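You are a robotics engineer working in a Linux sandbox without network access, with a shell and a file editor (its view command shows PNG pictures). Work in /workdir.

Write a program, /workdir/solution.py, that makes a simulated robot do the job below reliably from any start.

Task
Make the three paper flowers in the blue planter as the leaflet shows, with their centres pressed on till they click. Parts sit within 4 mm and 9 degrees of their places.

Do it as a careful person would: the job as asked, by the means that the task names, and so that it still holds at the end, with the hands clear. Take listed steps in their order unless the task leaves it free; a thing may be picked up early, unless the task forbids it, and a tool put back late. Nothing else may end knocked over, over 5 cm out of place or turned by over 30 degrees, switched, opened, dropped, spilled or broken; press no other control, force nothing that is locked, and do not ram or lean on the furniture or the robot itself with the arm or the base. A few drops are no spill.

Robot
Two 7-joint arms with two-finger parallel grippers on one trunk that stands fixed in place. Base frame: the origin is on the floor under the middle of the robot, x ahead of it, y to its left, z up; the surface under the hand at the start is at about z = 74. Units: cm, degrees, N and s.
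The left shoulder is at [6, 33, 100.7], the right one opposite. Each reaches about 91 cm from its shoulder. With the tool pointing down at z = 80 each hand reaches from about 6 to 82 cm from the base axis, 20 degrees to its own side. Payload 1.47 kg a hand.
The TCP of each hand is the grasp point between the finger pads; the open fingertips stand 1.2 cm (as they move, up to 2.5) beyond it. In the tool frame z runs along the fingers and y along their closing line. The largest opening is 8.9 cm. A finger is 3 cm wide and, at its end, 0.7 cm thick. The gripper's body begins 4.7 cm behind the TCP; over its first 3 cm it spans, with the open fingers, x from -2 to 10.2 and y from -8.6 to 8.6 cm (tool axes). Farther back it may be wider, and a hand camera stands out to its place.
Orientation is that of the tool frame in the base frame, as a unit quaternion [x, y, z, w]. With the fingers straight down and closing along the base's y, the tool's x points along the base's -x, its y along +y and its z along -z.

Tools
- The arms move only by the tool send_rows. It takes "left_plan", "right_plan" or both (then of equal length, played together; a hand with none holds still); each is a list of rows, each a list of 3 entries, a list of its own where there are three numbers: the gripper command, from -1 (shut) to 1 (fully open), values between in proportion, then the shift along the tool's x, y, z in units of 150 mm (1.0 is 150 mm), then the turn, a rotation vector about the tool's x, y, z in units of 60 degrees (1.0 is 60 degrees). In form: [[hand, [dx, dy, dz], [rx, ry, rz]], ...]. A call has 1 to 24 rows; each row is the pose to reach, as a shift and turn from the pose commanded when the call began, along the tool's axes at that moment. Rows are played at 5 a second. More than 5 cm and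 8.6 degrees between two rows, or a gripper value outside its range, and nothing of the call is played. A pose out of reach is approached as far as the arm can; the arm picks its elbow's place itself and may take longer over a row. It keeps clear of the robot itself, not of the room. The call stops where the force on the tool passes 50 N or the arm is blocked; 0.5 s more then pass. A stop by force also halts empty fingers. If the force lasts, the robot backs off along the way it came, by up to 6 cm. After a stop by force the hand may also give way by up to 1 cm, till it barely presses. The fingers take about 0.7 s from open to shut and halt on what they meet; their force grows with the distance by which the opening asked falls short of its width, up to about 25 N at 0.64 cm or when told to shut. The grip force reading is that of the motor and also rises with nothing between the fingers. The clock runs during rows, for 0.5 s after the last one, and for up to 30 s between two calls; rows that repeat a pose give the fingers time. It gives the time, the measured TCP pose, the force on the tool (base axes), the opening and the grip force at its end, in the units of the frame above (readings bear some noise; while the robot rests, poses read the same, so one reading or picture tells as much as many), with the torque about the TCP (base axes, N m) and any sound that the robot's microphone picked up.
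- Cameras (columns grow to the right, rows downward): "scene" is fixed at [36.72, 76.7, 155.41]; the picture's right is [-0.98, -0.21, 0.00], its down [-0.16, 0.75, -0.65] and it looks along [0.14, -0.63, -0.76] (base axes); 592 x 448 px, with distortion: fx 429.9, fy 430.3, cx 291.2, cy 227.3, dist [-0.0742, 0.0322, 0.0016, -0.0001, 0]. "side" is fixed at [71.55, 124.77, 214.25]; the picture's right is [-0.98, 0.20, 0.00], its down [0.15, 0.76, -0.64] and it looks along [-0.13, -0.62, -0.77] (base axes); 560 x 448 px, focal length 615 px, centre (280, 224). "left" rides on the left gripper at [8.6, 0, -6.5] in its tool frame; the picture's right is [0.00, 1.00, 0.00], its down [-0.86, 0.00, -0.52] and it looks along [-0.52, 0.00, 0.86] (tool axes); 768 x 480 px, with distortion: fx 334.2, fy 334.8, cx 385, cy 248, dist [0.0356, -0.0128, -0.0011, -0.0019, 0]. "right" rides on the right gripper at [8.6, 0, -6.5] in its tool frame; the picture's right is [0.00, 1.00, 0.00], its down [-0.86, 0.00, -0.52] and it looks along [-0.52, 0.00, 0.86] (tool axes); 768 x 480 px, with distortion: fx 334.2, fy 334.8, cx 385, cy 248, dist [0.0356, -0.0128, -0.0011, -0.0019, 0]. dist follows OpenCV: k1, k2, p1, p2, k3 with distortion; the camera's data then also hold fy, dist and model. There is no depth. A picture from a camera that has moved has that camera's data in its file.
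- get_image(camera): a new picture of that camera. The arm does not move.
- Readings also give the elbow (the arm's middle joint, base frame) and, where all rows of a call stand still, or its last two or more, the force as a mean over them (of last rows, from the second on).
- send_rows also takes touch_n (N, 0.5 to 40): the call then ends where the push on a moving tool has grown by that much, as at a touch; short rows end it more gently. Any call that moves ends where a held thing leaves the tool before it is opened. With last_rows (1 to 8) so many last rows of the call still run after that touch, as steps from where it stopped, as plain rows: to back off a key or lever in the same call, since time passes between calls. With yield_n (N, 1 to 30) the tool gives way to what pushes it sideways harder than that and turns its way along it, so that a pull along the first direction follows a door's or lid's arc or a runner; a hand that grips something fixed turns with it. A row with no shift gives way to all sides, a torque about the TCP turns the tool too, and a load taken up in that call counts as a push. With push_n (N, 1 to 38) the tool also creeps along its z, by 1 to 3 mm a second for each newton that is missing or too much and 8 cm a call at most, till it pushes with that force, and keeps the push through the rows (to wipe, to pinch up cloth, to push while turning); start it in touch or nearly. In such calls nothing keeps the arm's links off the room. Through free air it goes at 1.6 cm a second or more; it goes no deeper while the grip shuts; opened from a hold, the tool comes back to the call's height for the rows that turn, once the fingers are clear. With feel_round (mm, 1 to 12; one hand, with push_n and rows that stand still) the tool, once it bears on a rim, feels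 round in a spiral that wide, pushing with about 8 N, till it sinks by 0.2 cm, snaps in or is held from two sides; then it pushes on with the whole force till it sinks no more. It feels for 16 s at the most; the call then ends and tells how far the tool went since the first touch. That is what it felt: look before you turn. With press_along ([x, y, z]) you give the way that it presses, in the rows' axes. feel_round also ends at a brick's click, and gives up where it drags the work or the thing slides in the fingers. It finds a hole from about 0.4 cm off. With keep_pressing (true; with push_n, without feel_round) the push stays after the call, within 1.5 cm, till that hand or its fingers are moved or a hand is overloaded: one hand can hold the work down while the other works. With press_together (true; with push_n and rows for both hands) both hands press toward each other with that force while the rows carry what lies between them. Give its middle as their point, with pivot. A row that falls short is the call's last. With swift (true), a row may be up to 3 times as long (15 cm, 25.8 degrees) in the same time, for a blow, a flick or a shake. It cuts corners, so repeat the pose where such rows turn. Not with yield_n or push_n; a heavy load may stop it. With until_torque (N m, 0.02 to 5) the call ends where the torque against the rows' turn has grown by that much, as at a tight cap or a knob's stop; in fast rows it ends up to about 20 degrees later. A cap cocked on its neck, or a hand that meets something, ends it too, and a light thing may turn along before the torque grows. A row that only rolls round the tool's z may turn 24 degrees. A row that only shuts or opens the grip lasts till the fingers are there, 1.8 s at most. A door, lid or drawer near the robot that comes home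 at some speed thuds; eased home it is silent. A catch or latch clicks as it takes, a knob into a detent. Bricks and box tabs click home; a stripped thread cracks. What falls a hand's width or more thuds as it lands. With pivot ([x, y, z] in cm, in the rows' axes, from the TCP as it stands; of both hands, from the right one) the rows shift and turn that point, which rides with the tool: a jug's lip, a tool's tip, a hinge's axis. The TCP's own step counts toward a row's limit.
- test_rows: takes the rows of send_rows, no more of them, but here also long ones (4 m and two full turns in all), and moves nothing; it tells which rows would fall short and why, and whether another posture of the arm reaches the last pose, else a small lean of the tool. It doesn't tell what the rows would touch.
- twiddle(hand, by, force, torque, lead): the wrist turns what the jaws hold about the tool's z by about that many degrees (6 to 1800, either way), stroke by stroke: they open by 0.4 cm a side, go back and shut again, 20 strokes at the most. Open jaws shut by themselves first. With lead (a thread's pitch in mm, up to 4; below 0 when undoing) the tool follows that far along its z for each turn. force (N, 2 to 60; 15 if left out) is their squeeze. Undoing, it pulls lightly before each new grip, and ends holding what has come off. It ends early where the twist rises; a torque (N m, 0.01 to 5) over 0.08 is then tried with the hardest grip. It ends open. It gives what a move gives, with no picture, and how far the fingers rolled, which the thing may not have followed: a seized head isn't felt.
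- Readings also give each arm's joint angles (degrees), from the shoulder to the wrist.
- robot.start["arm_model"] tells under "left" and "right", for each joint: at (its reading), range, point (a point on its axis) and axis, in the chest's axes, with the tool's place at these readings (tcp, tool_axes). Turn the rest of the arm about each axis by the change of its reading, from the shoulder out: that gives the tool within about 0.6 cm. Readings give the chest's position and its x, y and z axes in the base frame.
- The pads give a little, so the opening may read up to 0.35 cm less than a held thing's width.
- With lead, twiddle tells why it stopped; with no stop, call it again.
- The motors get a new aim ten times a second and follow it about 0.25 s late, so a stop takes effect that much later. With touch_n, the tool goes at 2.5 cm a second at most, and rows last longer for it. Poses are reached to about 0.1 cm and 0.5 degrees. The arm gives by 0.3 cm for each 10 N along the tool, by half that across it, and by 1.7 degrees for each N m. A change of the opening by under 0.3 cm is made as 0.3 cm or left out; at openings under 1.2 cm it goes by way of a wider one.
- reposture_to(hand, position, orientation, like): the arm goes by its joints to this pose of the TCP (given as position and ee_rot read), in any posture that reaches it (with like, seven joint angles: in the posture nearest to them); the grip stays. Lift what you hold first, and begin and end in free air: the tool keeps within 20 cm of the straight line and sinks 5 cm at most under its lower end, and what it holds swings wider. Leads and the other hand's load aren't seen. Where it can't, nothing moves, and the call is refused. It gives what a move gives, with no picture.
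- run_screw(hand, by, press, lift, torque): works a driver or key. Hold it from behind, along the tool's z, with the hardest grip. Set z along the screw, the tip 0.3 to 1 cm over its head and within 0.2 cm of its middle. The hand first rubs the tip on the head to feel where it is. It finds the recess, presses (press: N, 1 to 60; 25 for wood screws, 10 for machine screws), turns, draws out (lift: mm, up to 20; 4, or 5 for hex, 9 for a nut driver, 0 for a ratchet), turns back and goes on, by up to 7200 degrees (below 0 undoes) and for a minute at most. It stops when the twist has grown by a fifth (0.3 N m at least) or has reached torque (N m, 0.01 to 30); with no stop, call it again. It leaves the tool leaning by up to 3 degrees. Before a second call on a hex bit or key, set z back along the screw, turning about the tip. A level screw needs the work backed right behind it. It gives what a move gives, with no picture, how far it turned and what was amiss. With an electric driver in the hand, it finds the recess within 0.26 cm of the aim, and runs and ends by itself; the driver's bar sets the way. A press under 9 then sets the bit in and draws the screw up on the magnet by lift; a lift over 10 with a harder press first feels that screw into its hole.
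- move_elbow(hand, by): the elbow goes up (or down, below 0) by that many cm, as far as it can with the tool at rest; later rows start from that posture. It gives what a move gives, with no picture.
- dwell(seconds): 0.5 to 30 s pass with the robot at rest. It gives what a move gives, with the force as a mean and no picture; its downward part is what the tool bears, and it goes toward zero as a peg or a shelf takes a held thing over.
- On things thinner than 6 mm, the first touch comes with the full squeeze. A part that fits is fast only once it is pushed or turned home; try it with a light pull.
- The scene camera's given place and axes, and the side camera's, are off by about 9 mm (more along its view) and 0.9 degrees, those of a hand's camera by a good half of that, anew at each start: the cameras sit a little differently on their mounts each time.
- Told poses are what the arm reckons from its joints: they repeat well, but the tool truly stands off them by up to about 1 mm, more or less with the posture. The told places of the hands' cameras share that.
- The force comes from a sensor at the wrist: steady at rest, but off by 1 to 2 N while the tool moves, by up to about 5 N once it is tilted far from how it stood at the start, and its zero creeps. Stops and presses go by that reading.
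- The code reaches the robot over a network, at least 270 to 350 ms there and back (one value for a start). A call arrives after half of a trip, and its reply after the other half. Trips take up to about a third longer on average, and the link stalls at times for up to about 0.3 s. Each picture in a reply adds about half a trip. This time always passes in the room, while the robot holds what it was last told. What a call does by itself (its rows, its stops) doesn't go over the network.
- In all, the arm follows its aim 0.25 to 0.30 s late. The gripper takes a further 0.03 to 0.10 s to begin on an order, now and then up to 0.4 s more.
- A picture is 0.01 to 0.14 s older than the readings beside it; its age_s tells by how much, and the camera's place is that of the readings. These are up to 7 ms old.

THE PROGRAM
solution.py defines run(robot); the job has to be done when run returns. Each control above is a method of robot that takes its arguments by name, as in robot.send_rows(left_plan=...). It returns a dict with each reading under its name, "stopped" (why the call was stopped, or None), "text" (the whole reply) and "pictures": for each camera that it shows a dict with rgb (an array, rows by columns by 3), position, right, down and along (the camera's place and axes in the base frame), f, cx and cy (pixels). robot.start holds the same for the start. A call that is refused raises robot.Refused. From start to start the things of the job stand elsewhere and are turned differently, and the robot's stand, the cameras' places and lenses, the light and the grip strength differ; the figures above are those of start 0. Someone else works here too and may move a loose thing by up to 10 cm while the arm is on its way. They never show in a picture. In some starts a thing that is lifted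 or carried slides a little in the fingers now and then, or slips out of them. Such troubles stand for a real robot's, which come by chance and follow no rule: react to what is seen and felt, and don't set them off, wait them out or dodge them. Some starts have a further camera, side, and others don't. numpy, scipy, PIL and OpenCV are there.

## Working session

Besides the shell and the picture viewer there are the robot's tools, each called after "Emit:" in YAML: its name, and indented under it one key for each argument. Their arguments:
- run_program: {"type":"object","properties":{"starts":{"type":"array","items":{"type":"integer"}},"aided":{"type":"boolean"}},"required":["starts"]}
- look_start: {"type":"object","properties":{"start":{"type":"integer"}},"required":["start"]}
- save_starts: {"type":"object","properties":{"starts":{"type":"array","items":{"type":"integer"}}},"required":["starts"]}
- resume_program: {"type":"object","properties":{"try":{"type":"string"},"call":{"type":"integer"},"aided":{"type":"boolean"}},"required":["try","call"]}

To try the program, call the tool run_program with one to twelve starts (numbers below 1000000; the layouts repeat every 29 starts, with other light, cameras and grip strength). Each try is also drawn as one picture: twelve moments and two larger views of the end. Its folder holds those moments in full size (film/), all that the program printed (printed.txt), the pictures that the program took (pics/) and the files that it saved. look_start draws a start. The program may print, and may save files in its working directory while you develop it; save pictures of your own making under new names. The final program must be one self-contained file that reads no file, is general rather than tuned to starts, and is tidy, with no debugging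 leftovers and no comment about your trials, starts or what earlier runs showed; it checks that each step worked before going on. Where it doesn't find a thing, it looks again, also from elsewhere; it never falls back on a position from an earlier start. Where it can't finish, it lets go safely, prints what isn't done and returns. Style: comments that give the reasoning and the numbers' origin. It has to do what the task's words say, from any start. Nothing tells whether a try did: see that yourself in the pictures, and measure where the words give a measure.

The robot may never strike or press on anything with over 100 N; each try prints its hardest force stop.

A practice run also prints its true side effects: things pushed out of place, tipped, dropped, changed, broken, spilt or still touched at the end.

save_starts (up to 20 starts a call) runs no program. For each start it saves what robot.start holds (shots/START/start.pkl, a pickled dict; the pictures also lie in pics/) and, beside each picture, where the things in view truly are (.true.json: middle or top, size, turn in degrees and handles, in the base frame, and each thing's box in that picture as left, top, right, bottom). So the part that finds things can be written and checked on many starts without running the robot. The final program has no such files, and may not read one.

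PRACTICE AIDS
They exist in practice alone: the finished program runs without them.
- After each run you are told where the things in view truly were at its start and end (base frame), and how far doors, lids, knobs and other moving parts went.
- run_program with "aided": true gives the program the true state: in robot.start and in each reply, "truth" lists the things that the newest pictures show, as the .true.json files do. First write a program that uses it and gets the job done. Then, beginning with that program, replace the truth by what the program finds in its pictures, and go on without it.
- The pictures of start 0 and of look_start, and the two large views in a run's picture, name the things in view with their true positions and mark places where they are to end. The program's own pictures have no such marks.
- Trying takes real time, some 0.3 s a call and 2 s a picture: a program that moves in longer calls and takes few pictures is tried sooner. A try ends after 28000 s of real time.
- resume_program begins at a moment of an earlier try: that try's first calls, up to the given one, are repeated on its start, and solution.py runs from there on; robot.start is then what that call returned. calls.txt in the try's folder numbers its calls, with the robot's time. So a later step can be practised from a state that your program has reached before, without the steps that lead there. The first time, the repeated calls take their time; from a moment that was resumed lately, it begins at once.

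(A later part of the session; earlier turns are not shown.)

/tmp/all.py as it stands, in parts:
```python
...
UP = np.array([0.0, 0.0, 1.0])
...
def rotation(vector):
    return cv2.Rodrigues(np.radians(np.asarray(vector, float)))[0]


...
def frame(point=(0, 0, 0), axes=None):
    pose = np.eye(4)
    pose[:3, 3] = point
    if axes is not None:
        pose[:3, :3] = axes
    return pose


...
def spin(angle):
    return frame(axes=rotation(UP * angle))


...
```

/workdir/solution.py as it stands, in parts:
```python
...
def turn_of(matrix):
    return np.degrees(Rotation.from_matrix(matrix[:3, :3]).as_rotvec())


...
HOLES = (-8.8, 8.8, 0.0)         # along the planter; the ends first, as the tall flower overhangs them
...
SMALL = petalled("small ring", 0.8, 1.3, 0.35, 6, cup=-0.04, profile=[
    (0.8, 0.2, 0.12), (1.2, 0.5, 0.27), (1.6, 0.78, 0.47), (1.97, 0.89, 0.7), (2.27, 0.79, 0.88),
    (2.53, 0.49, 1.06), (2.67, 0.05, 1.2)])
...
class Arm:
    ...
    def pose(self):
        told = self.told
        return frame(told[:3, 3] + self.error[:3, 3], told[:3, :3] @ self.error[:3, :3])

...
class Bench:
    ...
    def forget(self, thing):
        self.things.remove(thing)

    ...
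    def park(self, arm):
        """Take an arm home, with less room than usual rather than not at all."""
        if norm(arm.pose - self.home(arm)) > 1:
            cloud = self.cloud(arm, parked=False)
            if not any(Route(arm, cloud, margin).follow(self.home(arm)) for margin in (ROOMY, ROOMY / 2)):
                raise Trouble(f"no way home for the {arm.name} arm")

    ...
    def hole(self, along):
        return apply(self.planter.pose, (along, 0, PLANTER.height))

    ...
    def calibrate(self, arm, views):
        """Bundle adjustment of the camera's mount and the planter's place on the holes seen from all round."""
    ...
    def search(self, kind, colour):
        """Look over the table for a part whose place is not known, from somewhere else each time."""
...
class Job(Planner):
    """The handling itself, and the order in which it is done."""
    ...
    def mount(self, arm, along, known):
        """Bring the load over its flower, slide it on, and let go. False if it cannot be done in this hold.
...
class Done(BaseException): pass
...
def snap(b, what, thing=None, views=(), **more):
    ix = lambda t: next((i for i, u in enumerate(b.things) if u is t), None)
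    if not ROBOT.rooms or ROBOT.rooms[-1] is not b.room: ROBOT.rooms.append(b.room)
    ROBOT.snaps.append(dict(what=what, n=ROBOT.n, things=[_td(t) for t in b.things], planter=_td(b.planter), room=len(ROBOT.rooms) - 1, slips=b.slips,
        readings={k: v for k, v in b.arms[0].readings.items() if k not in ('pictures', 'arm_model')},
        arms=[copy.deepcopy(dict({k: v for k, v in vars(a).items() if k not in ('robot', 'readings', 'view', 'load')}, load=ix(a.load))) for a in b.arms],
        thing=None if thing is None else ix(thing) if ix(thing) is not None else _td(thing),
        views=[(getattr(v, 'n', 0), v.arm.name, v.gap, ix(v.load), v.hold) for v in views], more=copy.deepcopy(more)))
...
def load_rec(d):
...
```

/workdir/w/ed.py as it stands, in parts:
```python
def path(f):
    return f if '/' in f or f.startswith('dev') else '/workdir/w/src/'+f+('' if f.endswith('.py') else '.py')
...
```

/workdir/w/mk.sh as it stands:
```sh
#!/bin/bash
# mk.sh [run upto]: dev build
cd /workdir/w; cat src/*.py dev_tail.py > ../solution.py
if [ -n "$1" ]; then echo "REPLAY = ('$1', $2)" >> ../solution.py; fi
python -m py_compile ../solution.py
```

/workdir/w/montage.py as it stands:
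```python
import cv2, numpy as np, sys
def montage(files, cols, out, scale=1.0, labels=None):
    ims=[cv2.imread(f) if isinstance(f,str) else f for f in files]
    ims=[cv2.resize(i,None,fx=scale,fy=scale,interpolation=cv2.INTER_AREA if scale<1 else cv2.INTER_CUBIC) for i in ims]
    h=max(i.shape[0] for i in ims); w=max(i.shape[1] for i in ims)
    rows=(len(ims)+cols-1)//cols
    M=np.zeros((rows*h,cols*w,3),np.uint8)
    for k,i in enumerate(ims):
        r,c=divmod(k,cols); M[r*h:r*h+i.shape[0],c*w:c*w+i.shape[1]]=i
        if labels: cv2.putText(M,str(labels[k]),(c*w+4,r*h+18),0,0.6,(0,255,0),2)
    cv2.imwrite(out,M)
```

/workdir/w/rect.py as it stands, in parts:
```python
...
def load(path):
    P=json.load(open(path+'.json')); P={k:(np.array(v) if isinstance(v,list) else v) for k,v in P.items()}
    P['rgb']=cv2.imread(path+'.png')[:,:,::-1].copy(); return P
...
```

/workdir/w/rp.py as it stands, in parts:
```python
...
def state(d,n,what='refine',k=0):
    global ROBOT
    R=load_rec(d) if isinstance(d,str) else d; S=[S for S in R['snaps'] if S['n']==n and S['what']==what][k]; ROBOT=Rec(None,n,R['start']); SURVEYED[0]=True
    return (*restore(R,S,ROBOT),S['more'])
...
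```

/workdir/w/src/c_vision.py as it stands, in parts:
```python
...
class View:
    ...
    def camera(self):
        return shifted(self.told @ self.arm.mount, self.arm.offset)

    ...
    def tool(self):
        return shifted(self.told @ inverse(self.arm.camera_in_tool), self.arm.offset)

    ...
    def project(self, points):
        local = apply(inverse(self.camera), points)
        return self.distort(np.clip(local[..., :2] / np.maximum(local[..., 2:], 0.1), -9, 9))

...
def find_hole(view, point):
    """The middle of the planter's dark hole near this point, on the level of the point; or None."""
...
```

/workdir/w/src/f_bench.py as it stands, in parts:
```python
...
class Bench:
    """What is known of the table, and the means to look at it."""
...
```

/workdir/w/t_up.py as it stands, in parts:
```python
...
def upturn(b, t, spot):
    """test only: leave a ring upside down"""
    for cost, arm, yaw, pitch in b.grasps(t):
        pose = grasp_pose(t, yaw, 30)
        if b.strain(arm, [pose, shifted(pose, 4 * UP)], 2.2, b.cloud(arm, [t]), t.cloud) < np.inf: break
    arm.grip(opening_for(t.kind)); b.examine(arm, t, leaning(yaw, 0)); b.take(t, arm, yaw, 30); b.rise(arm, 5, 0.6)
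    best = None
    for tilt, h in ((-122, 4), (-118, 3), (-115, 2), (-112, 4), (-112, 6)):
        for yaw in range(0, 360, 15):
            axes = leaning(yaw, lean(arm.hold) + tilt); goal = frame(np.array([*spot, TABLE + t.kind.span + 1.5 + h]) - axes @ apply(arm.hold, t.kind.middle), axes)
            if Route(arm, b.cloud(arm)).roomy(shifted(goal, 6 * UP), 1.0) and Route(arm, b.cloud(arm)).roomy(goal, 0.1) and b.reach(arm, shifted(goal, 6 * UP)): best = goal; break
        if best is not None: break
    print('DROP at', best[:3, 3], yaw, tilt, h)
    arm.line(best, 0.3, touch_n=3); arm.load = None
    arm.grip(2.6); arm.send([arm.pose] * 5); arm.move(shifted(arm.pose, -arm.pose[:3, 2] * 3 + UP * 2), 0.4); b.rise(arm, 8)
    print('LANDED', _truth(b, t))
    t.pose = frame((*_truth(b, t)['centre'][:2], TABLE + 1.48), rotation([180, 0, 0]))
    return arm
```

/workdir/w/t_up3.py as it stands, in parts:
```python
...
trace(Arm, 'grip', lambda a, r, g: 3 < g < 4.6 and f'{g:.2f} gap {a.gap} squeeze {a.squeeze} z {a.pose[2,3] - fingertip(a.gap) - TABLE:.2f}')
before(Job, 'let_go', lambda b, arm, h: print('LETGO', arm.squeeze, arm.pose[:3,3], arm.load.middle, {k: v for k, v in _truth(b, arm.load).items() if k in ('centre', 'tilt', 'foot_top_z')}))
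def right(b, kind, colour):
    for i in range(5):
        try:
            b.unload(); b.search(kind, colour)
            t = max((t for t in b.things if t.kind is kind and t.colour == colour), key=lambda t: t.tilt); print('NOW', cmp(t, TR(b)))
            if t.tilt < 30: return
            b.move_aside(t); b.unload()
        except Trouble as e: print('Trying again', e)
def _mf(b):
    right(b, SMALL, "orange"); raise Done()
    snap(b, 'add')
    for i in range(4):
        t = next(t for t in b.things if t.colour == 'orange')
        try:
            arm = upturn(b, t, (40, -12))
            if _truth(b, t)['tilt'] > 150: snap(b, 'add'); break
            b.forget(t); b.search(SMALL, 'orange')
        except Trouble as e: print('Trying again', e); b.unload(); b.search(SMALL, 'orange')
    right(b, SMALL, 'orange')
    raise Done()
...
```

Emit:
resume_program:
  try: "080_start121"
  call: 287
  aided: true

```text
start 121: the program ran to its end; ended at 579 s after 4 calls; force stops 0; side effects: none; picture: runs/081_start121/film.png
truly, at the start (base frame, cm): flower planter middle [57.0, -3.3, 76.3], turned -96.0 degrees; short stem middle [49.9, 18.5, 81.6], turned 90.0 degrees; leaf pair middle [54.7, -39.2, 75.5], turned -156.0 degrees; large petal ring middle [40.1, 28.7, 74.7], turned -93.0 degrees; small petal ring middle [57.6, -31.2, 75.4], turned 86.0 degrees; tall stem middle [71.1, 18.5, 83.6], turned 90.0 degrees; leaf pair middle [66.9, -46.9, 74.7], turned -35.0 degrees; large petal ring middle [71.1, 29.5, 75.5], turned 90.0 degrees; small petal ring middle [47.1, -27.7, 75.4], turned 108.0 degrees; short stem middle [60.5, 18.5, 81.6], turned 90.0 degrees; leaf pair middle [82.6, -32.1, 74.7], turned -36.0 degrees; large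 petal ring middle [52.0, 32.0, 75.5], turned -63.0 degrees; small petal ring middle [69.0, -28.0, 75.4], turned -171.0 degrees; flower centre middle [49.9, -13.3, 74.8], turned 168.0 degrees; flower centre middle [46.7, -8.3, 74.8], turned -21.0 degrees; flower centre middle [63.6, -20.1, 75.6], turned -70.0 degrees
truly, at the end (base frame, cm): flower planter middle [57.6, -6.3, 76.3], turned -98.0 degrees; short stem middle [52.0, 9.1, 81.6], turned 117.0 degrees; leaf pair middle [54.8, -39.6, 75.5], turned -156.0 degrees; large petal ring middle [38.0, 21.8, 74.7], turned -156.0 degrees; small petal ring middle [57.7, -31.6, 75.4], turned 86.0 degrees; tall stem middle [72.0, 16.0, 83.6], turned 109.0 degrees; leaf pair middle [66.9, -46.9, 74.7], turned -35.0 degrees; large petal ring middle [68.4, 26.4, 75.5], turned 110.0 degrees; small petal ring middle [39.0, -16.0, 74.6], turned 152.0 degrees; short stem middle [62.0, 12.5, 81.6], turned 107.0 degrees; leaf pair middle [82.6, -32.1, 74.7], turned -36.0 degrees; large petal ring middle [35.3, 4.0, 74.7], turned 40.0 degrees; small petal ring middle [69.0, -28.4, 75.4], turned -171.0 degrees; flower centre middle [49.9, -13.3, 74.8], turned 168.0 degrees; flower centre middle [46.7, -8.3, 74.8], turned -21.0 degrees; flower centre middle [63.6, -20.5, 75.6], turned -70.0 degrees
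Aside orange small ring [ 32.3  -18.6   74.83]
Trying again the orange small ring is no longer where it was
cut short
calls 225 cpu 2
```

```bash
cd /workdir/w; cut -c1-260 ../runs/081_start121/log.txt | head -80; grep -n "calibrate" ../runs/070_start116/log.txt | cut -c1-250; grep -h "calibrate:" ../runs/06[0-8]*/log.txt | cut -c1-200
```

```text
NOW orange small ring [ 32.3  -18.6   75.48] y0 t180 mf 0.05 | err [-6.7  -2.6   0.23] yaw 28 tilt 0
Aside orange small ring [ 32.3  -18.6   74.83]
[225] refine: 2v FAILED orange small ring [ 32.3  -18.6   75.48] y0 t180 mf 0.82 | err [-6.7  -2.6   0.23] yaw 28 tilt 0
[225] make_out: False orange small ring [ 32.3  -18.6   75.48] y0 t180 mf 0.82 | err [-6.7  -2.6   0.23] yaw 28 tilt 0
[225] refine: 2v orange small ring [ 39.12 -15.94  74.07] y32 t2 mf 0.05 | err [0.11 0.04 0.12] yaw -0 tilt 0
[225] make_out: True orange small ring [ 39.12 -15.94  74.07] y32 t2 mf 0.05 | err [0.11 0.04 0.12] yaw -0 tilt 0
Trying again the orange small ring is no longer where it was
NOW orange small ring [ 39.12 -15.94  74.07] y32 t2 mf 0.05 | err [0.11 0.04 0.12] yaw -0 tilt 0
cut short
calls 225 cpu 2
1:[42] calibrate: left True n 14 mount [0.22 0.52 0.87] [-0.1  -0.49  0.23] off -0.29 along 0.00 errz -0.33 pale blue planter [56.62 13.34 74.  ] y-81 t0 mf 1.00 | err [-0.28  0.14  0.05] yaw -0 tilt 0
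2:[60] calibrate: right True n 14 mount [ 0.21  0.45 -1.57] [-0.18 -0.2  -0.24] off -0.14 along 0.28 errz 0.03 pale blue planter [56.8  13.18 74.  ] y-81 t0 mf 1.00 | err [-0.1  -0.02  0.05] yaw -0 tilt 0
[42] calibrate: left True n 14 mount [-0.02 -0.42 -1.57] [-0.14  0.02 -0.58] off -0.02 pale blue planter [62.81  4.04 74.  ] y85 t0 mf 1.00 | err [-0.09  0.04  0.05] yaw 0 tilt 0
[58] calibrate: right True n 14 mount [-0.3  -0.11  0.87] [-0.35 -0.09 -0.37] off -0.15 pale blue planter [63.06  3.96 74.  ] y85 t0 mf 1.00 | err [ 0.16 -0.04  0.05] yaw -0 tilt 0
[42] calibrate: left True n 14 mount [ 0.49 -0.17  0.9 ] [-0.05  0.05 -0.17] off -0.08 pale blue planter [55.74  9.1  74.  ] y80 t0 mf 1.00 | err [-0.16  0.    0.05] yaw -0 tilt 0
[59] calibrate: right True n 14 mount [-0.07 -0.07  0.08] [ 0.01  0.04 -0.07] off -0.25 pale blue planter [55.89  9.17 74.  ] y80 t0 mf 1.00 | err [-0.01  0.07  0.05] yaw -0 tilt 0
[41] calibrate: left True n 14 mount [-0.11  0.27 -0.79] [-0.48  0.26 -0.06] off -0.02 pale blue planter [49.73 -0.1  74.  ] y-83 t0 mf 1.00 | err [-0.07 -0.    0.05] yaw 0 tilt 0
[60] calibrate: right True n 14 mount [ 0.04  0.25 -0.81] [-0.2   0.28 -0.2 ] off -0.23 pale blue planter [49.86 -0.06 74.  ] y-83 t0 mf 1.00 | err [0.06 0.04 0.05] yaw 0 tilt 0
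[41] calibrate: left True n 14 mount [-0.02 -0.09  0.9 ] [-0.46 -0.35  0.22] off -0.01 pale blue planter [59.18 14.45 74.  ] y83 t0 mf 1.00 | err [-0.02  0.05  0.05] yaw 0 tilt 0
[43] calibrate: left True n 14 mount [-0.06  0.07 -0.39] [-0.02 -0.09  0.24] off -0.01 pale blue planter [52.1  -7.81 74.  ] y-85 t0 mf 1.00 | err [-0.1   0.09  0.05] yaw 0 tilt 0
[63] calibrate: right True n 14 mount [-0.24 -0.65  0.77] [-0.27  0.19  0.  ] off -0.19 pale blue planter [52.31 -7.75 74.  ] y-85 t0 mf 1.00 | err [0.11 0.15 0.05] yaw 0 tilt 0
[43] calibrate: left True n 14 mount [-0.    0.04  0.04] [-0.52  0.11  0.  ] off -0.09 pale blue planter [50.73 -1.55 74.  ] y-75 t0 mf 1.00 | err [0.03 0.05 0.05] yaw 0 tilt 0
[62] calibrate: right True n 14 mount [-0.04 -0.1  -0.56] [ 0.39 -0.63  0.58] off -0.19 pale blue planter [50.71 -1.63 74.  ] y-75 t0 mf 1.00 | err [ 0.01 -0.03  0.05] yaw 0 tilt 0
[41] calibrate: left True n 14 mount [ 0.61  0.15 -0.55] [ 0.14 -0.03 -0.03] off 0.04 pale blue planter [54.51 12.44 74.  ] y89 t0 mf 1.00 | err [-0.09 -0.06  0.05] yaw -0 tilt 0
[62] calibrate: right True n 14 mount [ 0.13 -0.16  0.17] [ 0.14 -0.01  0.05] off -0.14 pale blue planter [54.4  12.65 74.  ] y89 t0 mf 1.00 | err [-0.2   0.15  0.05] yaw 0 tilt 0
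[43] calibrate: left True n 14 mount [0.11 0.15 1.14] [-0.81 -0.35  0.78] off -0.01 pale blue planter [50.09  1.81 74.  ] y-87 t0 mf 1.00 | err [0.09 0.01 0.05] yaw 0 tilt 0
[61] calibrate: right True n 14 mount [0.06 0.15 0.62] [-0.57 -0.29  0.22] off -0.19 pale blue planter [50.01  1.77 74.  ] y-87 t0 mf 1.00 | err [ 0.01 -0.03  0.05] yaw 0 tilt 0
[43] calibrate: left True n 14 mount [-0.34 -0.01  0.06] [ 0.37 -0.5  -0.53] off -0.05 pale blue planter [53.78  2.34 74.  ] y-89 t0 mf 1.00 | err [ 0.08 -0.06  0.05] yaw 0 tilt 0
[60] calibrate: right True n 14 mount [ 0.06 -0.03  0.27] [ 0.42 -0.54  0.16] off -0.14 pale blue planter [53.8  2.3 74. ] y-89 t0 mf 1.00 | err [ 0.1  -0.1   0.05] yaw 0 tilt 0
[41] calibrate: left True n 14 mount [-0.01 -0.1   0.93] [-0.46 -0.37  0.19] off 0.03 pale blue planter [59.19 14.45 74.  ] y83 t0 mf 1.00 | err [-0.01  0.05  0.05] yaw 0 tilt 0
[59] calibrate: right True n 14 mount [-0.14  0.25 -1.76] [-0.11 -0.7   0.04] off -0.23 pale blue planter [59.23 14.4  74.  ] y83 t0 mf 1.00 | err [0.03 0.   0.05] yaw 0 tilt 0
[42] calibrate: left True n 14 mount [0.34 0.02 1.09] [-0.39  0.56  0.3 ] off 0.03 pale blue planter [57.05 13.28 74.  ] y-81 t0 mf 1.00 | err [0.15 0.08 0.05] yaw -0 tilt 0
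[60] calibrate: right True n 14 mount [0.73 0.04 0.48] [-0.11  0.18 -0.38] off -0.22 pale blue planter [57.   13.18 74.  ] y-81 t0 mf 1.00 | err [ 0.1  -0.02  0.05] yaw -0 tilt 0
[44] calibrate: left True n 14 mount [-0.37  0.45  0.54] [-0.6  -0.32 -0.11] off 0.03 pale blue planter [52.79  9.47 74.  ] y-83 t0 mf 1.00 | err [-0.01 -0.03  0.05] yaw -1 tilt 0
[63] calibrate: right True n 14 mount [-0.18 -0.54 -1.6 ] [ 0.4   0.14 -0.11] off -0.17 pale blue planter [52.85  9.41 74.  ] y-83 t0 mf 1.00 | err [ 0.05 -0.09  0.05] yaw -1 tilt 0
[43] calibrate: left True n 14 mount [-0.35 -0.32 -1.03] [ 0.12 -0.61 -0.35] off 0.08 pale blue planter [55.91 11.79 74.  ] y-86 t0 mf 1.00 | err [0.11 0.19 0.05] yaw -0 tilt 0
[64] calibrate: right True n 14 mount [ 0.12 -0.39  1.48] [ 0.17 -0.12  0.56] off -0.21 pale blue planter [55.86 11.57 74.  ] y-86 t0 mf 1.00 | err [ 0.06 -0.03  0.05] yaw -0 tilt 0
[44] calibrate: left True n 14 mount [ 0.14 -0.14  0.3 ] [-0.2   0.1   0.06] off 0.01 pale blue planter [53.58  4.46 74.  ] y90 t0 mf 1.00 | err [ 0.08 -0.04  0.05] yaw 0 tilt 0
[63] calibrate: right True n 14 mount [-0.19  0.24  0.01] [-0.15  0.14  0.2 ] off -0.30 pale blue planter [53.44  4.39 74.  ] y90 t0 mf 1.00 | err [-0.06 -0.11  0.05] yaw 0 tilt 0
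[43] calibrate: left True n 14 mount [-0.17 -0.07  0.74] [0.17 0.22 0.3 ] off -0.00 pale blue planter [54.82  2.91 74.  ] y-88 t0 mf 1.00 | err [0.12 0.01 0.05] yaw -0 tilt 0
[60] calibrate: right True n 14 mount [-0.18  0.44 -0.8 ] [0.11 0.18 0.11] off -0.28 pale blue planter [54.76  2.76 74.  ] y-88 t0 mf 1.00 | err [ 0.06 -0.14  0.05] yaw -0 tilt 0
[43] calibrate: left True n 14 mount [ 0.5  -0.02  0.3 ] [0.53 0.68 0.21] off 0.01 pale blue planter [57.07 -3.13 74.  ] y84 t0 mf 1.00 | err [0.07 0.17 0.05] yaw 0 tilt 0
[60] calibrate: right True n 14 mount [-0.69 -0.28 -0.07] [-0.44 -0.35 -0.04] off -0.22 pale blue planter [57.12 -3.24 74.  ] y84 t0 mf 1.00 | err [0.12 0.06 0.05] yaw 0 tilt 0
[42] calibrate: left True n 14 mount [ 0.5  -0.31  0.1 ] [-0.36  0.22 -0.05] off -0.04 pale blue planter [61.37 13.1  74.  ] y-86 t0 mf 1.00 | err [0.07 0.1  0.05] yaw 1 tilt 0
[58] calibrate: right True n 14 mount [-0.08  0.23 -1.03] [-0.06 -0.49  0.13] off -0.21 pale blue planter [61.34 12.97 74.  ] y-87 t0 mf 1.00 | err [ 0.04 -0.03  0.05] yaw 0 tilt 0
[43] calibrate: left True n 14 mount [ 0.05  0.48 -0.04] [ 0.22 -0.34 -0.2 ] off 0.06 pale blue planter [57.33 12.84 74.  ] y88 t0 mf 1.00 | err [ 0.03 -0.16  0.05] yaw -0 tilt 0
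[61] calibrate: right True n 14 mount [ 0.37  0.11 -0.45] [ 0.04 -0.34 -0.36] off -0.22 pale blue planter [57.17 12.94 74.  ] y88 t0 mf 1.00 | err [-0.13 -0.06  0.05] yaw -0 tilt 0
[42] calibrate: left True n 14 mount [-0.18 -0.09 -0.41] [ 0.36 -0.14 -0.4 ] off 0.05 pale blue planter [58.8  -3.65 74.  ] y-88 t0 mf 1.00 | err [-0.1  -0.05  0.05] yaw 0 tilt 0
[61] calibrate: right True n 14 mount [-0.01 -0.09  1.05] [-0.24  0.38 -0.02] off -0.24 pale blue planter [58.85 -3.54 74.  ] y-88 t0 mf 1.00 | err [-0.05  0.06  0.05] yaw 0 tilt 0
[41] calibrate: left True n 14 mount [-0.02 -0.08  0.94] [-0.43 -0.36  0.21] off 0.04 along 0.00 errz 0.06 pale blue planter [59.19 14.46 74.  ] y83 t0 mf 1.00 | err [-0.01  0.06  0.05] yaw 0 tilt 0
[59] calibrate: right True n 14 mount [-0.16  0.25 -1.77] [-0.1  -0.69  0.07] off -0.24 along 0.45 errz -0.08 pale blue planter [59.23 14.4  74.  ] y83 t0 mf 1.00 | err [0.03 0.   0.05] yaw 0 tilt 0
[44] calibrate: left True n 14 mount [-0.34  0.42  0.51] [-0.66 -0.37 -0.07] off 0.00 along 0.00 errz -0.06 pale blue planter [52.79  9.48 74.  ] y-83 t0 mf 1.00 | err [-0.01 -0.02  0.05] yaw -1 tilt 
[63] calibrate: right True n 14 mount [-0.16 -0.53 -1.59] [ 0.41  0.13 -0.1 ] off -0.17 along 0.21 errz -0.08 pale blue planter [52.85  9.41 74.  ] y-83 t0 mf 1.00 | err [ 0.05 -0.09  0.05] yaw -1 til
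[42] calibrate: left True n 14 mount [0.06 0.32 0.26] [ 0.16 -0.12 -0.03] off 0.02 along 0.00 errz -0.01 pale blue planter [60.45  3.66 74.  ] y-75 t0 mf 1.00 | err [-0.15  0.06  0.05] yaw -0 tilt 0
[61] calibrate: right True n 14 mount [ 0.34 -0.18 -0.01] [-0.    0.49  0.18] off -0.21 along 0.00 errz -0.11 pale blue planter [60.55  3.66 74.  ] y-75 t0 mf 1.00 | err [-0.05  0.06  0.05] yaw -0 til
[42] calibrate: left True n 14 mount [ 0.62  0.09 -0.91] [-0.01  0.08  0.21] off -0.00 along 0.00 errz -0.03 pale blue planter [58.49 13.23 74.  ] y90 t0 mf 1.00 | err [-0.01  0.23  0.05] yaw 0 tilt 0
[60] calibrate: right True n 14 mount [-0.29 -0.26  0.06] [ 0.04 -0.88 -0.64] off -0.01 along 0.01 errz 0.16 pale blue planter [58.72 13.06 74.  ] y90 t0 mf 1.00 | err [0.22 0.06 0.05] yaw 0 tilt 0
[43] calibrate: left True n 14 mount [-0.38 -0.02 -0.23] [-0.21 -0.13 -0.24] off -0.16 along 0.00 errz -0.17 pale blue planter [57.29 -1.45 74.  ] y-85 t0 mf 1.00 | err [0.09 0.05 0.05] yaw 0 tilt 0
[60] calibrate: right True n 14 mount [-0.58  0.1  -1.09] [-0.01  0.34 -0.26] off -0.23 along 0.00 errz -0.06 pale blue planter [57.24 -1.59 74.  ] y-85 t0 mf 1.00 | err [ 0.04 -0.09  0.05] yaw 0 tilt
[42] calibrate: left True n 14 mount [-0.64 -0.19  0.35] [0.07 0.9  0.03] off 0.06 along 0.00 errz -0.01 pale blue planter [52.18  2.95 74.  ] y-89 t0 mf 1.00 | err [-0.12  0.15  0.05] yaw -0 tilt 0
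[62] calibrate: right True n 14 mount [ 0.28 -0.08 -0.71] [ 0.02  0.45 -0.03] off -0.23 along 0.00 errz -0.02 pale blue planter [52.25  3.02 74.  ] y-89 t0 mf 1.00 | err [-0.05  0.22  0.05] yaw -0 til
[42] calibrate: left True n 14 mount [-0.14 -0.27  0.2 ] [ 0.01  0.42 -0.02] off 0.01 along 0.00 errz -0.03 pale blue planter [50.3   3.11 74.  ] y86 t0 mf 1.00 | err [0.   0.01 0.05] yaw -0 tilt 0
[60] calibrate: right True n 14 mount [-0.3   0.13 -0.34] [-0.47 -0.45 -0.07] off -0.26 along 0.00 errz -0.01 pale blue planter [50.32  2.98 74.  ] y86 t0 mf 1.00 | err [ 0.02 -0.12  0.05] yaw -0 tilt
[42] calibrate: left True n 14 mount [ 0.28 -0.19 -0.1 ] [0.06 0.26 0.64] off -0.02 along 0.00 errz -0.10 pale blue planter [58.06 -6.54 74.  ] y90 t0 mf 1.00 | err [-0.04  0.06  0.05] yaw -0 tilt 0
[59] calibrate: right True n 14 mount [-0.51 -0.25 -0.6 ] [ 0.02  0.48 -0.09] off -0.25 along 0.00 errz -0.05 pale blue planter [58.11 -6.51 74.  ] y90 t0 mf 1.00 | err [0.01 0.09 0.05] yaw -0 tilt 0
[42] calibrate: left True n 14 mount [ 0.22 -0.26 -0.2 ] [-0.11 -0.21 -0.19] off 0.01 along 0.00 errz -0.02 pale blue planter [49.94  8.44 74.  ] y-67 t0 mf 1.00 | err [0.04 0.04 0.05] yaw 0 tilt 0
[60] calibrate: right True n 14 mount [-0.18  0.07  0.37] [ 0.55 -0.05  0.11] off -0.38 along 0.00 errz -0.17 pale blue planter [49.85  8.24 74.  ] y-67 t0 mf 1.00 | err [-0.05 -0.16  0.05] yaw -0 til
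[43] calibrate: left True n 14 mount [ 0.09 -0.03 -1.52] [ 0.1  -0.36 -0.34] off -0.03 along 0.20 errz -0.08 pale blue planter [50.53  6.87 74.  ] y82 t0 mf 1.00 | err [0.03 0.07 0.05] yaw 1 tilt 0
[60] calibrate: right True n 14 mount [-0.02 -0.04  0.36] [-0.05 -0.1  -0.19] off -0.17 along 0.00 errz -0.01 pale blue planter [50.4   6.78 74.  ] y81 t0 mf 1.00 | err [-0.1  -0.02  0.05] yaw 0 tilt 
[42] calibrate: left True n 14 mount [ 0.   -0.1   0.18] [-0.09  0.6  -0.28] off 0.01 along 0.00 errz 0.01 pale blue planter [60.41 -7.05 74.  ] y86 t0 mf 1.00 | err [-0.09 -0.05  0.05] yaw -0 tilt 0
[61] calibrate: right True n 14 mount [-0.05 -0.04 -0.2 ] [ 0.26 -0.19 -0.29] off -0.18 along 0.00 errz -0.02 pale blue planter [60.52 -6.94 74.  ] y86 t0 mf 1.00 | err [0.02 0.06 0.05] yaw -0 tilt 0
[45] calibrate: left True n 14 mount [0.22 0.18 0.21] [ 0.05 -0.06 -0.61] off 0.00 along 0.00 errz 0.03 pale blue planter [58.35 -7.04 74.  ] y90 t0 mf 1.00 | err [-0.15 -0.04  0.05] yaw 0 tilt 0
[64] calibrate: right True n 14 mount [-0.23 -0.71 -0.2 ] [-0.35  0.51 -0.69] off 0.02 along 0.00 errz 0.21 pale blue planter [58.54 -7.05 74.  ] y90 t0 mf 1.00 | err [ 0.04 -0.05  0.05] yaw -0 tilt 0
[41] calibrate: left True n 14 mount [-0.55 -0.06  0.58] [-0.2   0.03  0.14] off -0.01 along 0.00 errz -0.02 pale blue planter [54.06  8.99 74.  ] y77 t0 mf 1.00 | err [-0.04 -0.01  0.05] yaw 0 tilt 0
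[60] calibrate: right True n 14 mount [ 0.37 -0.1  -0.04] [-0.85 -0.14 -0.04] off -0.04 along 0.00 errz 0.13 pale blue planter [54.09  8.94 74.  ] y77 t0 mf 1.00 | err [-0.01 -0.06  0.05] yaw 0 tilt 0
[42] calibrate: left True n 14 mount [ 0.62  0.36 -1.02] [-0.13 -0.1  -0.03] off -0.03 along 0.00 errz -0.08 pale blue planter [62.72  3.83 74.  ] y85 t0 mf 1.00 | err [-0.18 -0.17  0.05] yaw 0 tilt 0
[60] calibrate: right True n 14 mount [-0.41 -0.22 -0.82] [ 0.26  0.24 -0.89] off -0.33 along 0.00 errz -0.11 pale blue planter [62.78  4.15 74.  ] y85 t0 mf 1.00 | err [-0.12  0.15  0.05] yaw 0 tilt 
[42] calibrate: left True n 14 mount [-0.26 -0.04 -0.84] [ 0.05 -0.15  0.41] off -0.01 along 0.00 errz -0.06 pale blue planter [56.02  9.   74.  ] y80 t0 mf 1.00 | err [ 0.12 -0.1   0.05] yaw -0 tilt 
[59] calibrate: right True n 14 mount [ 0.38 -0.3   0.24] [-0.65 -0.06 -0.52] off -0.36 along 0.00 errz -0.09 pale blue planter [55.91  9.03 74.  ] y80 t0 mf 1.00 | err [ 0.01 -0.07  0.05] yaw -0 tilt
[42] calibrate: left True n 14 mount [ 0.42 -0.44  1.65] [-0.29 -0.3   0.49] off 0.03 along 0.00 errz -0.01 pale blue planter [49.73 -0.04 74.  ] y-83 t0 mf 1.00 | err [-0.07  0.06  0.05] yaw 0 tilt 0
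[61] calibrate: right True n 14 mount [-0.17  0.16  0.72] [-0.44 -0.1   0.14] off -0.20 along 0.00 errz -0.03 pale blue planter [49.82 -0.07 74.  ] y-83 t0 mf 1.00 | err [0.02 0.03 0.05] yaw 0 tilt 0
[41] calibrate: left True n 14 mount [0.23 0.49 0.76] [ 0.08 -0.21  0.21] off -0.04 along 0.00 errz -0.01 pale blue planter [59.09 14.25 74.  ] y83 t0 mf 1.00 | err [-0.11 -0.15  0.05] yaw 0 tilt 0
[58] calibrate: right True n 14 mount [0.3  0.27 0.17] [0.61 0.46 0.08] off -0.21 along 0.00 errz 0.03 pale blue planter [59.08 14.3  74.  ] y83 t0 mf 1.00 | err [-0.12 -0.1   0.05] yaw 0 tilt 0
[43] calibrate: left True n 14 mount [-0.4   0.24 -0.95] [-0.38  0.08 -0.26] off 0.02 along 0.00 errz -0.03 pale blue planter [52.3  -7.93 74.  ] y-85 t0 mf 1.00 | err [ 0.1  -0.03  0.05] yaw 0 tilt 0
[62] calibrate: right True n 14 mount [-0.09  0.31 -0.28] [-0.37 -0.51  0.3 ] off -0.23 along 0.00 errz -0.02 pale blue planter [52.19 -7.95 74.  ] y-85 t0 mf 1.00 | err [-0.01 -0.05  0.05] yaw 0 tilt
[44] calibrate: left True n 14 mount [ 0.21 -0.13 -0.2 ] [ 0.19  0.5  -0.26] off 0.01 along 0.00 errz 0.01 pale blue planter [50.57 -1.45 74.  ] y-75 t0 mf 1.00 | err [-0.13  0.15  0.05] yaw 0 tilt 0
[62] calibrate: right True n 14 mount [0.14 0.25 0.72] [-0.06  0.06  0.53] off -0.21 along 0.00 errz -0.02 pale blue planter [50.77 -1.46 74.  ] y-75 t0 mf 1.00 | err [0.07 0.14 0.05] yaw 0 tilt 0
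[42] calibrate: left True n 14 mount [-0.19  0.35 -0.79] [ 0.08 -0.51 -0.06] off -0.03 along 0.00 errz -0.06 pale blue planter [54.64 12.56 74.  ] y89 t0 mf 1.00 | err [0.04 0.06 0.05] yaw -0 tilt 0
[63] calibrate: right True n 14 mount [ 0.45 -0.19  0.69] [-0.29 -0.24  0.74] off -0.22 along 0.00 errz 0.04 pale blue planter [54.7  12.37 74.  ] y89 t0 mf 1.00 | err [ 0.1  -0.13  0.05] yaw -0 tilt 
[42] calibrate: left True n 14 mount [ 0.64 -0.02 -1.21] [ 0.49  0.27 -0.18] off 0.01 along 0.00 errz -0.02 pale blue planter [50.09  1.91 74.  ] y-87 t0 mf 1.00 | err [0.09 0.11 0.05] yaw 0 tilt 0
[61] calibrate: right True n 14 mount [-0.15  0.12 -0.23] [-0.24  0.24  0.09] off -0.22 along 0.00 errz -0.03 pale blue planter [50.09  1.75 74.  ] y-87 t0 mf 1.00 | err [ 0.09 -0.05  0.05] yaw 0 tilt
[43] calibrate: left True n 14 mount [-0.08 -0.06 -0.08] [ 0.05 -0.15 -0.39] off 0.06 along 0.00 errz 0.04 pale blue planter [53.72  2.45 74.  ] y-89 t0 mf 1.00 | err [0.02 0.05 0.05] yaw 0 tilt 0
[62] calibrate: right True n 14 mount [ 0.12 -0.04 -0.19] [-0.22 -0.    0.25] off -0.23 along 0.00 errz -0.03 pale blue planter [53.79  2.24 74.  ] y-89 t0 mf 1.00 | err [ 0.09 -0.16  0.05] yaw 0 tilt
```

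```bash
cd /workdir/w; sed -e 's/^    right(b, LARGE, .pink.)$/    t = next(t for t in b.things if t.colour == "orange"); b.forget(t); b.search(SMALL, "orange")/' -e 's/for i in range(4):/for i in range(6):/' t_up1.py > t_up3.py; sed -i 's/for tilt, h in ((-122, 4), (-118, 3), (-115, 2), (-112, 4), (-112, 6)):/for tilt, h in ((-135, 9), (-130, 8), (-125, 7), (-120, 7), (-112, 8)):/' t_up.py; ./mk.sh 080_start121 221; cat t_up.py t_up3.py >> ../solution.py; python3 -m py_compile ../solution.py
cat > t_cal.py <<'E'
exec(open('/workdir/w/rp.py').read())
R = load_rec('070_start116')
job, t, views, m = state(R, [S['n'] for S in R['snaps'] if S['what']=='calibrate'][0], 'calibrate')
arm = job.arms[1]; arm.look = lambda: views[-1]
print(job.calibrate(arm, views), arm.mount[:3,3], turn_of(arm.mount), arm.offset, job.planter.pose[:3,3])
ims=[]
for i,v in enumerate(views):
    out=[]
    for along in HOLES:
        p = find_hole(v, job.hole(along))
        out.append('      --      ' if p is None else str((v.project(job.hole(along)) - v.project(p)).round(2).ravel()))
    print(i, v.camera[:3,3].round(0), (v.tool[:3,3]-v.told_tool[:3,3]).round(2), out)
E
python3 t_cal.py; grep -n "def find_hole" -A28 src/c_vision.py; grep -n "class View" -A50 src/c_vision.py
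```

```text
[41] calibrate: left True n 14 mount [0.22 0.54 0.88] [-0.07 -0.52  0.3 ] off -0.28 along 5.01 errz 4.17 pale blue planter [56.61 13.33 74.  ] y-81 t0 mf 1.00 | err [-0.29  0.13  0.05] yaw -0 tilt 0
True [0.22 0.54 0.88] [-0.07 -0.52  0.3 ] [-0.   -0.   -0.28] [56.61 13.33 74.  ]
0 [ 32.  24. 112.] [-20.3   11.59  12.07] ['[-0.23  0.12]', '[-0.51  0.12]', '[-0.31  0.13]']
1 [ 50.   6. 110.] [-9.84 -3.83  7.61] ['[-0.31 -0.43]', '[-0.22 -0.28]', '[-0.27 -0.3 ]']
2 [ 75.  13. 110.] [14.25  2.09  7.64] ['      --      ', '[-0.39  0.2 ]', '      --      ']
3 [ 73.  38. 110.] [12.23 26.01  7.56] ['      --      ', '      --      ', '      --      ']
4 [ 57.  46. 110.] [-3.8  33.89  7.54] ['[ 0.07 -0.63]', '      --      ', '      --      ']
5 [ 51.  29. 110.] [-10.79  17.95   7.67] ['[ 0.29 -0.28]', '[ 1.16 -0.45]', '[ 0.58 -0.34]']
6 [ 40.  35. 108.] [-22.92  22.98   7.94] ['      --      ', '      --      ', '      --      ']
7 [ 51.  11. 105.] [-1.71  0.38  4.2 ] ['[ 0.32 -0.47]', '[ 1.14 -0.44]', '[ 0.69 -0.54]']
8 [ 59.  19. 109.] [2.98 9.87 6.6 ] ['[-0.   -0.29]', '[0.08 0.35]', '[-0.04 -0.07]']
9 [ 54.  18. 109.] [-4.45  9.83  6.53] ['[-0.56  0.24]', '[-0.8   0.64]', '[-0.67  0.41]']
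10 [ 63.  12. 104.] [0.7  0.83 4.14] ['[1.24 0.11]', '[0.22 0.66]', '[0.61 0.38]']
11 [ 42.   6. 100.] [-16.59  -6.13  -3.34] ['[-1.55  0.47]', '[-3.6  -0.02]', '[-2.68  0.22]']
12 [ 61.  18. 104.] [0.21 1.85 4.16] ['[1.14 0.16]', '[ 0.05 -0.04]', '[ 0.25 -0.32]']
13 [ 55.  19. 104.] [-1.04  2.14  4.17] ['[-0.2   0.64]', '[0.05 0.07]', '[ 0.04 -0.1 ]']
273:def find_hole(view, point):
274-    """The middle of the planter's dark hole near this point, on the level of the point; or None."""
275-    cell, size = 0.05, 44
276-    cells = grid(*[np.arange(-size, size + 1) * cell] * 2)
277-    pixels = view.project(point + np.dstack([cells, np.zeros(cells.shape[:2])]))
278-    load = [(view.load.kind, view.tool @ view.hold)] if view.load else []
279-    unhidden = view.sample(view.unhidden(load), pixels) > 0
280-    blue = view.sample(view.rgb[..., 2].astype(np.float32), pixels)
281-    depth = blue / np.maximum(cv2.morphologyEx(cv2.blur(blue, (3, 3)), cv2.MORPH_CLOSE, disc(0.9 / cell)), 1)
282-    blobs, count = ndimage.label((depth < 0.62) & unhidden)
283-    for blob in (blobs == i + 1 for i in range(count)):
284-        if not 0.8 < blob.sum() * cell ** 2 < 1.5:   # the holes are 1.2 cm across
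285-            continue
286-        middle = cells[blob].mean(0)
287-        radius = norm(cells - middle, axis=-1)
288-        around = (radius > 0.8) & (radius < 1.0)
289-        on_top = view.sample(view.labels, pixels, cv2.INTER_NEAREST)[around] == NAMES.index("blue")
290-        if radius[blob].max() < 0.75 and unhidden[radius < 0.8].all() and on_top.mean() > 0.6:
291-            dark = np.clip((0.85 - depth) / 0.3, 0, 1) * (radius < 0.8)
292-            return point + np.r_[np.tensordot(dark, cells, 2) / dark.sum(), 0]
293-    return None
294-
295-
65:class View:
66-    """A picture of a hand camera, with the state of that hand when it was taken."""
67-
68-    def __init__(self, picture, arm):
69-        self.arm, self.rgb, self.gap = arm, picture["rgb"], arm.gap
70-        axes = np.column_stack([picture[name] for name in ("right", "down", "along")])
71-        self.told, self.told_tool = rigid(frame(picture["position"], axes)), arm.told
72-        self.focal = np.array([picture["f"], picture.get("fy", picture["f"])])
73-        self.centre = np.array([picture["cx"], picture["cy"]])
74-        self.lens = np.array(picture.get("dist", np.zeros(5)), float)
75-        self.size = np.array(self.rgb.shape[1::-1])
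76-        self.load, self.hold = arm.load, arm.hold
77-
78-    @property
79-    def camera(self):
80-        return shifted(self.told @ self.arm.mount, self.arm.offset)
81-
82-    @property
83-    def tool(self):
84-        return shifted(self.told @ inverse(self.arm.camera_in_tool), self.arm.offset)
85-
86-    def imagined(self, tool):
87-        """The same camera with the tool at another pose, to tell what it would have in sight there."""
88-        view = copy.copy(self)
89-        view.told = shifted(tool, -self.arm.offset) @ self.arm.camera_in_tool
90-        view.gap, view.load, view.hold = self.arm.gap, self.arm.load, self.arm.hold
91-        return view
92-
93-    @functools.cached_property
94-    def labels(self):
95-        tones = chroma(cv2.GaussianBlur(self.rgb, (0, 0), 0.8)) - self.arm.table_colour
96-        return colour_distances(tones).argmin(0).astype(np.uint8)
97-
98-    @functools.cached_property
99-    def bare(self):
100-        """Where the picture shows a stretch of wood, rather than a speck of brown in something else."""
101-        wood = (self.labels == NAMES.index("wood")) & (chroma(self.rgb)[..., 2] > self.arm.table_colour[2] - 1.1)
102-        return cv2.erode(cv2.morphologyEx(wood.astype(np.uint8), cv2.MORPH_OPEN, disc(9)), disc(2)) * self.unhidden()
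103-
104-    def distort(self, flat):
105-        """Pixels of points on the camera's plane z = 1. The lens model holds only within the picture."""
106-        k1, k2, p1, p2, k3 = self.lens
107-        x, y = flat[..., 0], flat[..., 1]
108-        r2 = np.minimum(x * x + y * y, 2.2)
109-        radial = 1 + r2 * (k1 + r2 * (k2 + r2 * k3))
110-        bent = np.stack([x * radial + 2 * p1 * x * y + p2 * (r2 + 2 * x * x),
111-                         y * radial + 2 * p2 * x * y + p1 * (r2 + 2 * y * y)], -1)
112-        return bent * self.focal + self.centre
113-
114-    def project(self, points):
115-        local = apply(inverse(self.camera), points)
```

Emit:
resume_program:
  try: "080_start121"
  call: 287
  aided: true

```text
start 121: the program ran to its end; ended at 647 s after 36 calls; force stops 0; side effects: none; picture: runs/082_start121/film.png
truly, at the start (base frame, cm): flower planter middle [57.0, -3.3, 76.3], turned -96.0 degrees; short stem middle [49.9, 18.5, 81.6], turned 90.0 degrees; leaf pair middle [54.7, -39.2, 75.5], turned -156.0 degrees; large petal ring middle [40.1, 28.7, 74.7], turned -93.0 degrees; small petal ring middle [57.6, -31.2, 75.4], turned 86.0 degrees; tall stem middle [71.1, 18.5, 83.6], turned 90.0 degrees; leaf pair middle [66.9, -46.9, 74.7], turned -35.0 degrees; large petal ring middle [71.1, 29.5, 75.5], turned 90.0 degrees; small petal ring middle [47.1, -27.7, 75.4], turned 108.0 degrees; short stem middle [60.5, 18.5, 81.6], turned 90.0 degrees; leaf pair middle [82.6, -32.1, 74.7], turned -36.0 degrees; large petal ring middle [52.0, 32.0, 75.5], turned -63.0 degrees; small petal ring middle [69.0, -28.0, 75.4], turned -171.0 degrees; flower centre middle [49.9, -13.3, 74.8], turned 168.0 degrees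; flower centre middle [46.7, -8.3, 74.8], turned -21.0 degrees; flower centre middle [63.6, -20.1, 75.6], turned -70.0 degrees
truly, at the end (base frame, cm): 
Giving up: ValueError('min() iterable argument is empty').
Not done: the first end flower lacks its green short stem; the first end fl
calls 257 cpu 4
```

```bash
cd /workdir/w; cut -c1-230 ../runs/082_start121/log.txt | grep -v "refine\|make_out" | head -80
```

```text
[248] take: gap 1.6 above plan 0.09 F [-0.2 -1.6  1. ]
DROP at [40.   -9.4  83.86] 90 -120 7
   [253] send_rows ["left joints allow a turn about the tool's z of: [10.0, -350.0]", 'heard: thud']
Giving up: ValueError('min() iterable argument is empty').
Not done: the first end flower lacks its green short stem; the first end flower lacks its green leaf pair; the first end flower lacks its pink large ring; the first end flower lacks its white small ring; the first end flower lacks
calls 257 cpu 4
```

View /workdir/runs/082_start121/film.png

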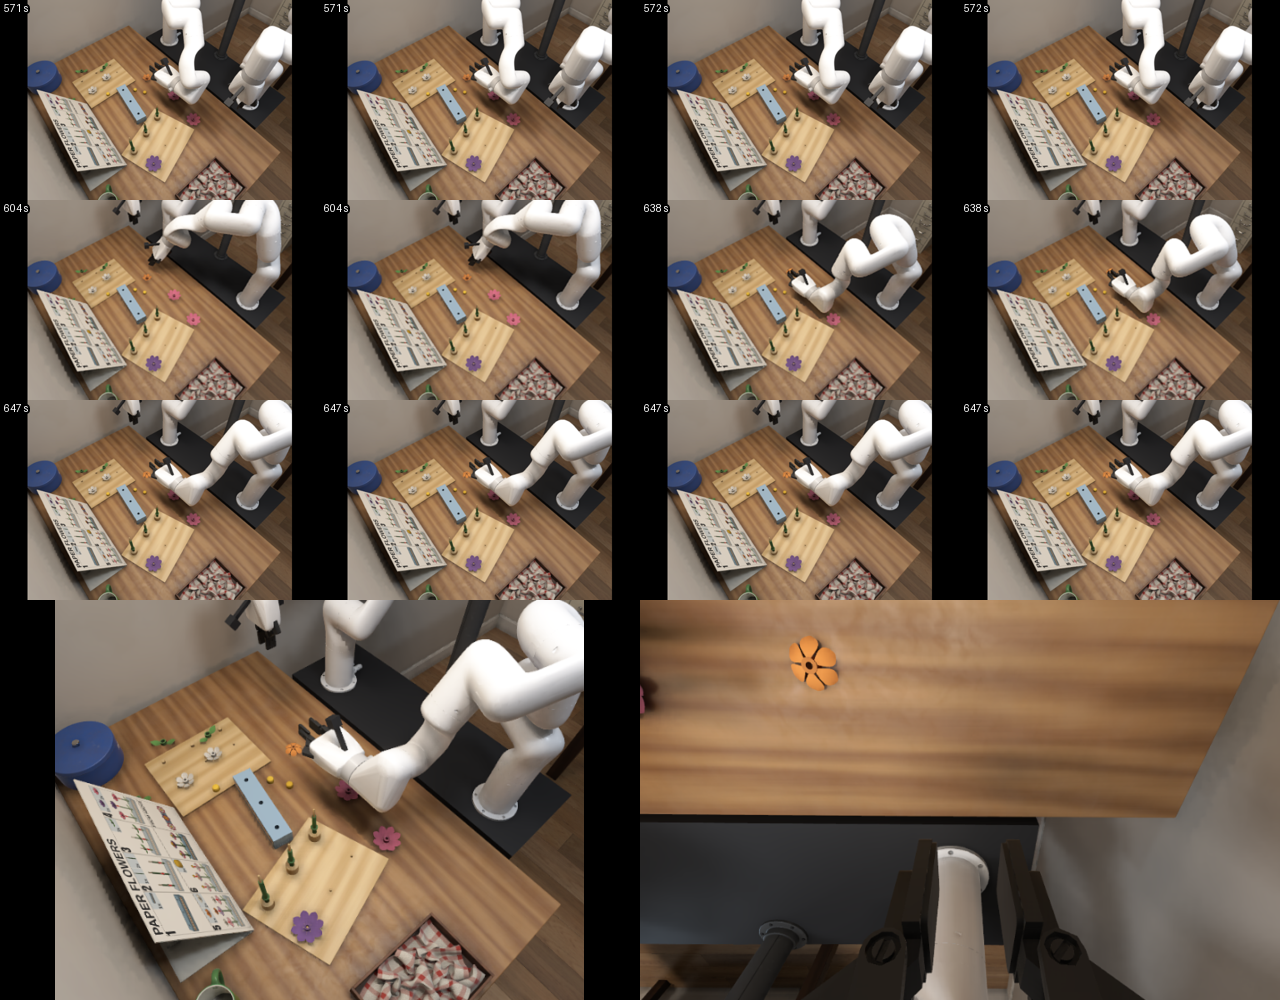

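```bash
cd /workdir/w; nproc; cat > t_cal2.py <<'E'
exec(open('/workdir/w/rp.py').read())
from multiprocessing import Pool
def one(d):
    global ROBOT
    R = load_rec(d); out = []
    T = [u for u in R['start'].get('truth', []) if u['name']=='flower planter']
    if not T or R.get('n0'): return out
    for S in [S for S in R['snaps'] if S['what']=='calibrate'][:2]:
        job, t, views, m = state(R, S['n'], 'calibrate'); arm = {a.name:a for a in job.arms}[m['arm']]
        for v in views:
            r = R['log'][v.n-1][2] if v.n else R['start']
            v.told_tool = frame(r[arm.name+'_position'], Rotation.from_quat(r[arm.name+'_ee_rot']).as_matrix())
        arm.look = lambda: views[-1]
        Bench.calibrate(job, arm, views)
        found = [(view, along, find_hole(view, job.hole(along))) for view in views for along in HOLES]
        found = [(view, along, view.project(point)) for view, along, point in found if point is not None]
        before = job.planter.pose; row = []
        for loss, w in (('soft_l1',0),('cauchy',0),('soft_l1',6),('cauchy',6),('cauchy',12)):
            def residual(values):
                arm.mount = frame(values[:3], rotation(values[3:6])); arm.offset = UP * values[6]
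                job.planter.pose = before @ frame((*values[7:9], 0)) @ spin(values[9])
                misses = [view.project(job.hole(along)) - pixel for view, along, pixel in found]
                ez = np.mean([(v.tool - v.told_tool)[2,3] for v in views])
                return np.concatenate([*misses, values[:6] * 0.4, np.full(4, w*ez/2)])
            res = least_squares(residual, np.zeros(10), loss=loss, f_scale=0.5); mis = residual(res.x)[:-10]
            ez = np.mean([(v.tool - v.told_tool)[2,3] for v in views])
            row.append([*(job.planter.pose[:2,3]-T[0]['centre'][:2]), ez, np.percentile(np.abs(mis),85), np.abs(mis).max()])
        out.append((d, arm.name, np.array(row)))
    return out
if __name__=='__main__':
    import io, contextlib
    ds = [os.path.basename(os.path.dirname(p)) for p in sorted(glob.glob('/workdir/runs/06[48]*/rec.pkl')+glob.glob('/workdir/runs/070*/rec.pkl')+glob.glob('/workdir/runs/062*/rec.pkl'))]
    with Pool(4) as p: res = sum(p.map(one, ds), [])
    pickle.dump(res, open('/tmp/cal.pkl','wb'))
E
timeout 550 python3 t_cal2.py > /dev/null; python3 - <<'E'
import pickle, numpy as np
np.set_printoptions(precision=2, suppress=True, linewidth=190)
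res = pickle.load(open('/tmp/cal.pkl','rb'))
res = [r for r in res if np.abs(r[2][0,:2]).max() < 1]
for d,a,row in res:
    if row[0,3] > 0.5 or abs(row[0,2])>0.12: print(d,a,row[0],row[1,:3],row[2,:3],row[3,:3],row[4,:3])
A = np.array([r[2] for r in res]); print(len(A)); print(np.sqrt((A**2).mean(0))); print(np.median(A[:,0,3:],axis=0))
E
```

```text
2multiprocessing.pool.RemoteTraceback: 
"""
Traceback (most recent call last):
  File "/workdir/w/t_cal2.py", line 12, in one
    v.told_tool = frame(r[arm.name+'_position'], Rotation.from_quat(r[arm.name+'_ee_rot']).as_matrix())
                        ~^^^^^^^^^^^^^^^^^^^^^^
KeyError: 'left_position'
"""

The above exception was the direct cause of the following exception:

Traceback (most recent call last):
  File "/workdir/w/t_cal2.py", line 33, in <module>
    with Pool(4) as p: res = sum(p.map(one, ds), [])
                                 ~~~~~^^^^^^^^^
KeyError: 'left_position'
Traceback (most recent call last):
  File "<stdin>", line 3, in <module>
FileNotFoundError: [Errno 2] No such file or directory: '/tmp/cal.pkl'
```

```bash
cd /workdir/w; tail -1 ../runs/082_start121/calls.txt; python3 - <<'E'
s = open('t_up1.py').read()
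s = s[:s.index("before(Job, 'let_go'")] + s[s.index('def right('):s.index('def _mf(')] + '''
def _mf(b):
    for a in b.arms: a.opening = a.gap; a.load = None
    t = next(t for t in b.things if t.colour == "orange"); b.forget(t); b.search(SMALL, "orange"); snap(b, 'add')
    right(b, SMALL, "orange"); b.park(b.arms[0]); b.park(b.arms[1]); raise Done()
Job.make_flowers = _mf
Job.stand_back = lambda self: None
'''
open('t_up3.py','w').write(s)
E
./mk.sh 080_start121 221; cat t_up3.py >> ../solution.py; python3 -m py_compile ../solution.py
python3 - <<'E'
s=open('/workdir/w/t_cal2.py').read()
s=s.replace("r = R['log'][v.n-1][2] if v.n else R['start']","r = next((x[2] for x in R['log'][:v.n][::-1] if arm.name+'_position' in x[2]), R['start'])").replace('Pool(4)','Pool(2)')
open('/workdir/w/t_cal2.py','w').write(s)
E
(OMP_NUM_THREADS=1 nohup python3 t_cal2.py > /tmp/cal.log 2>&1 &)
```

```text
323 647.0 s get_image
```

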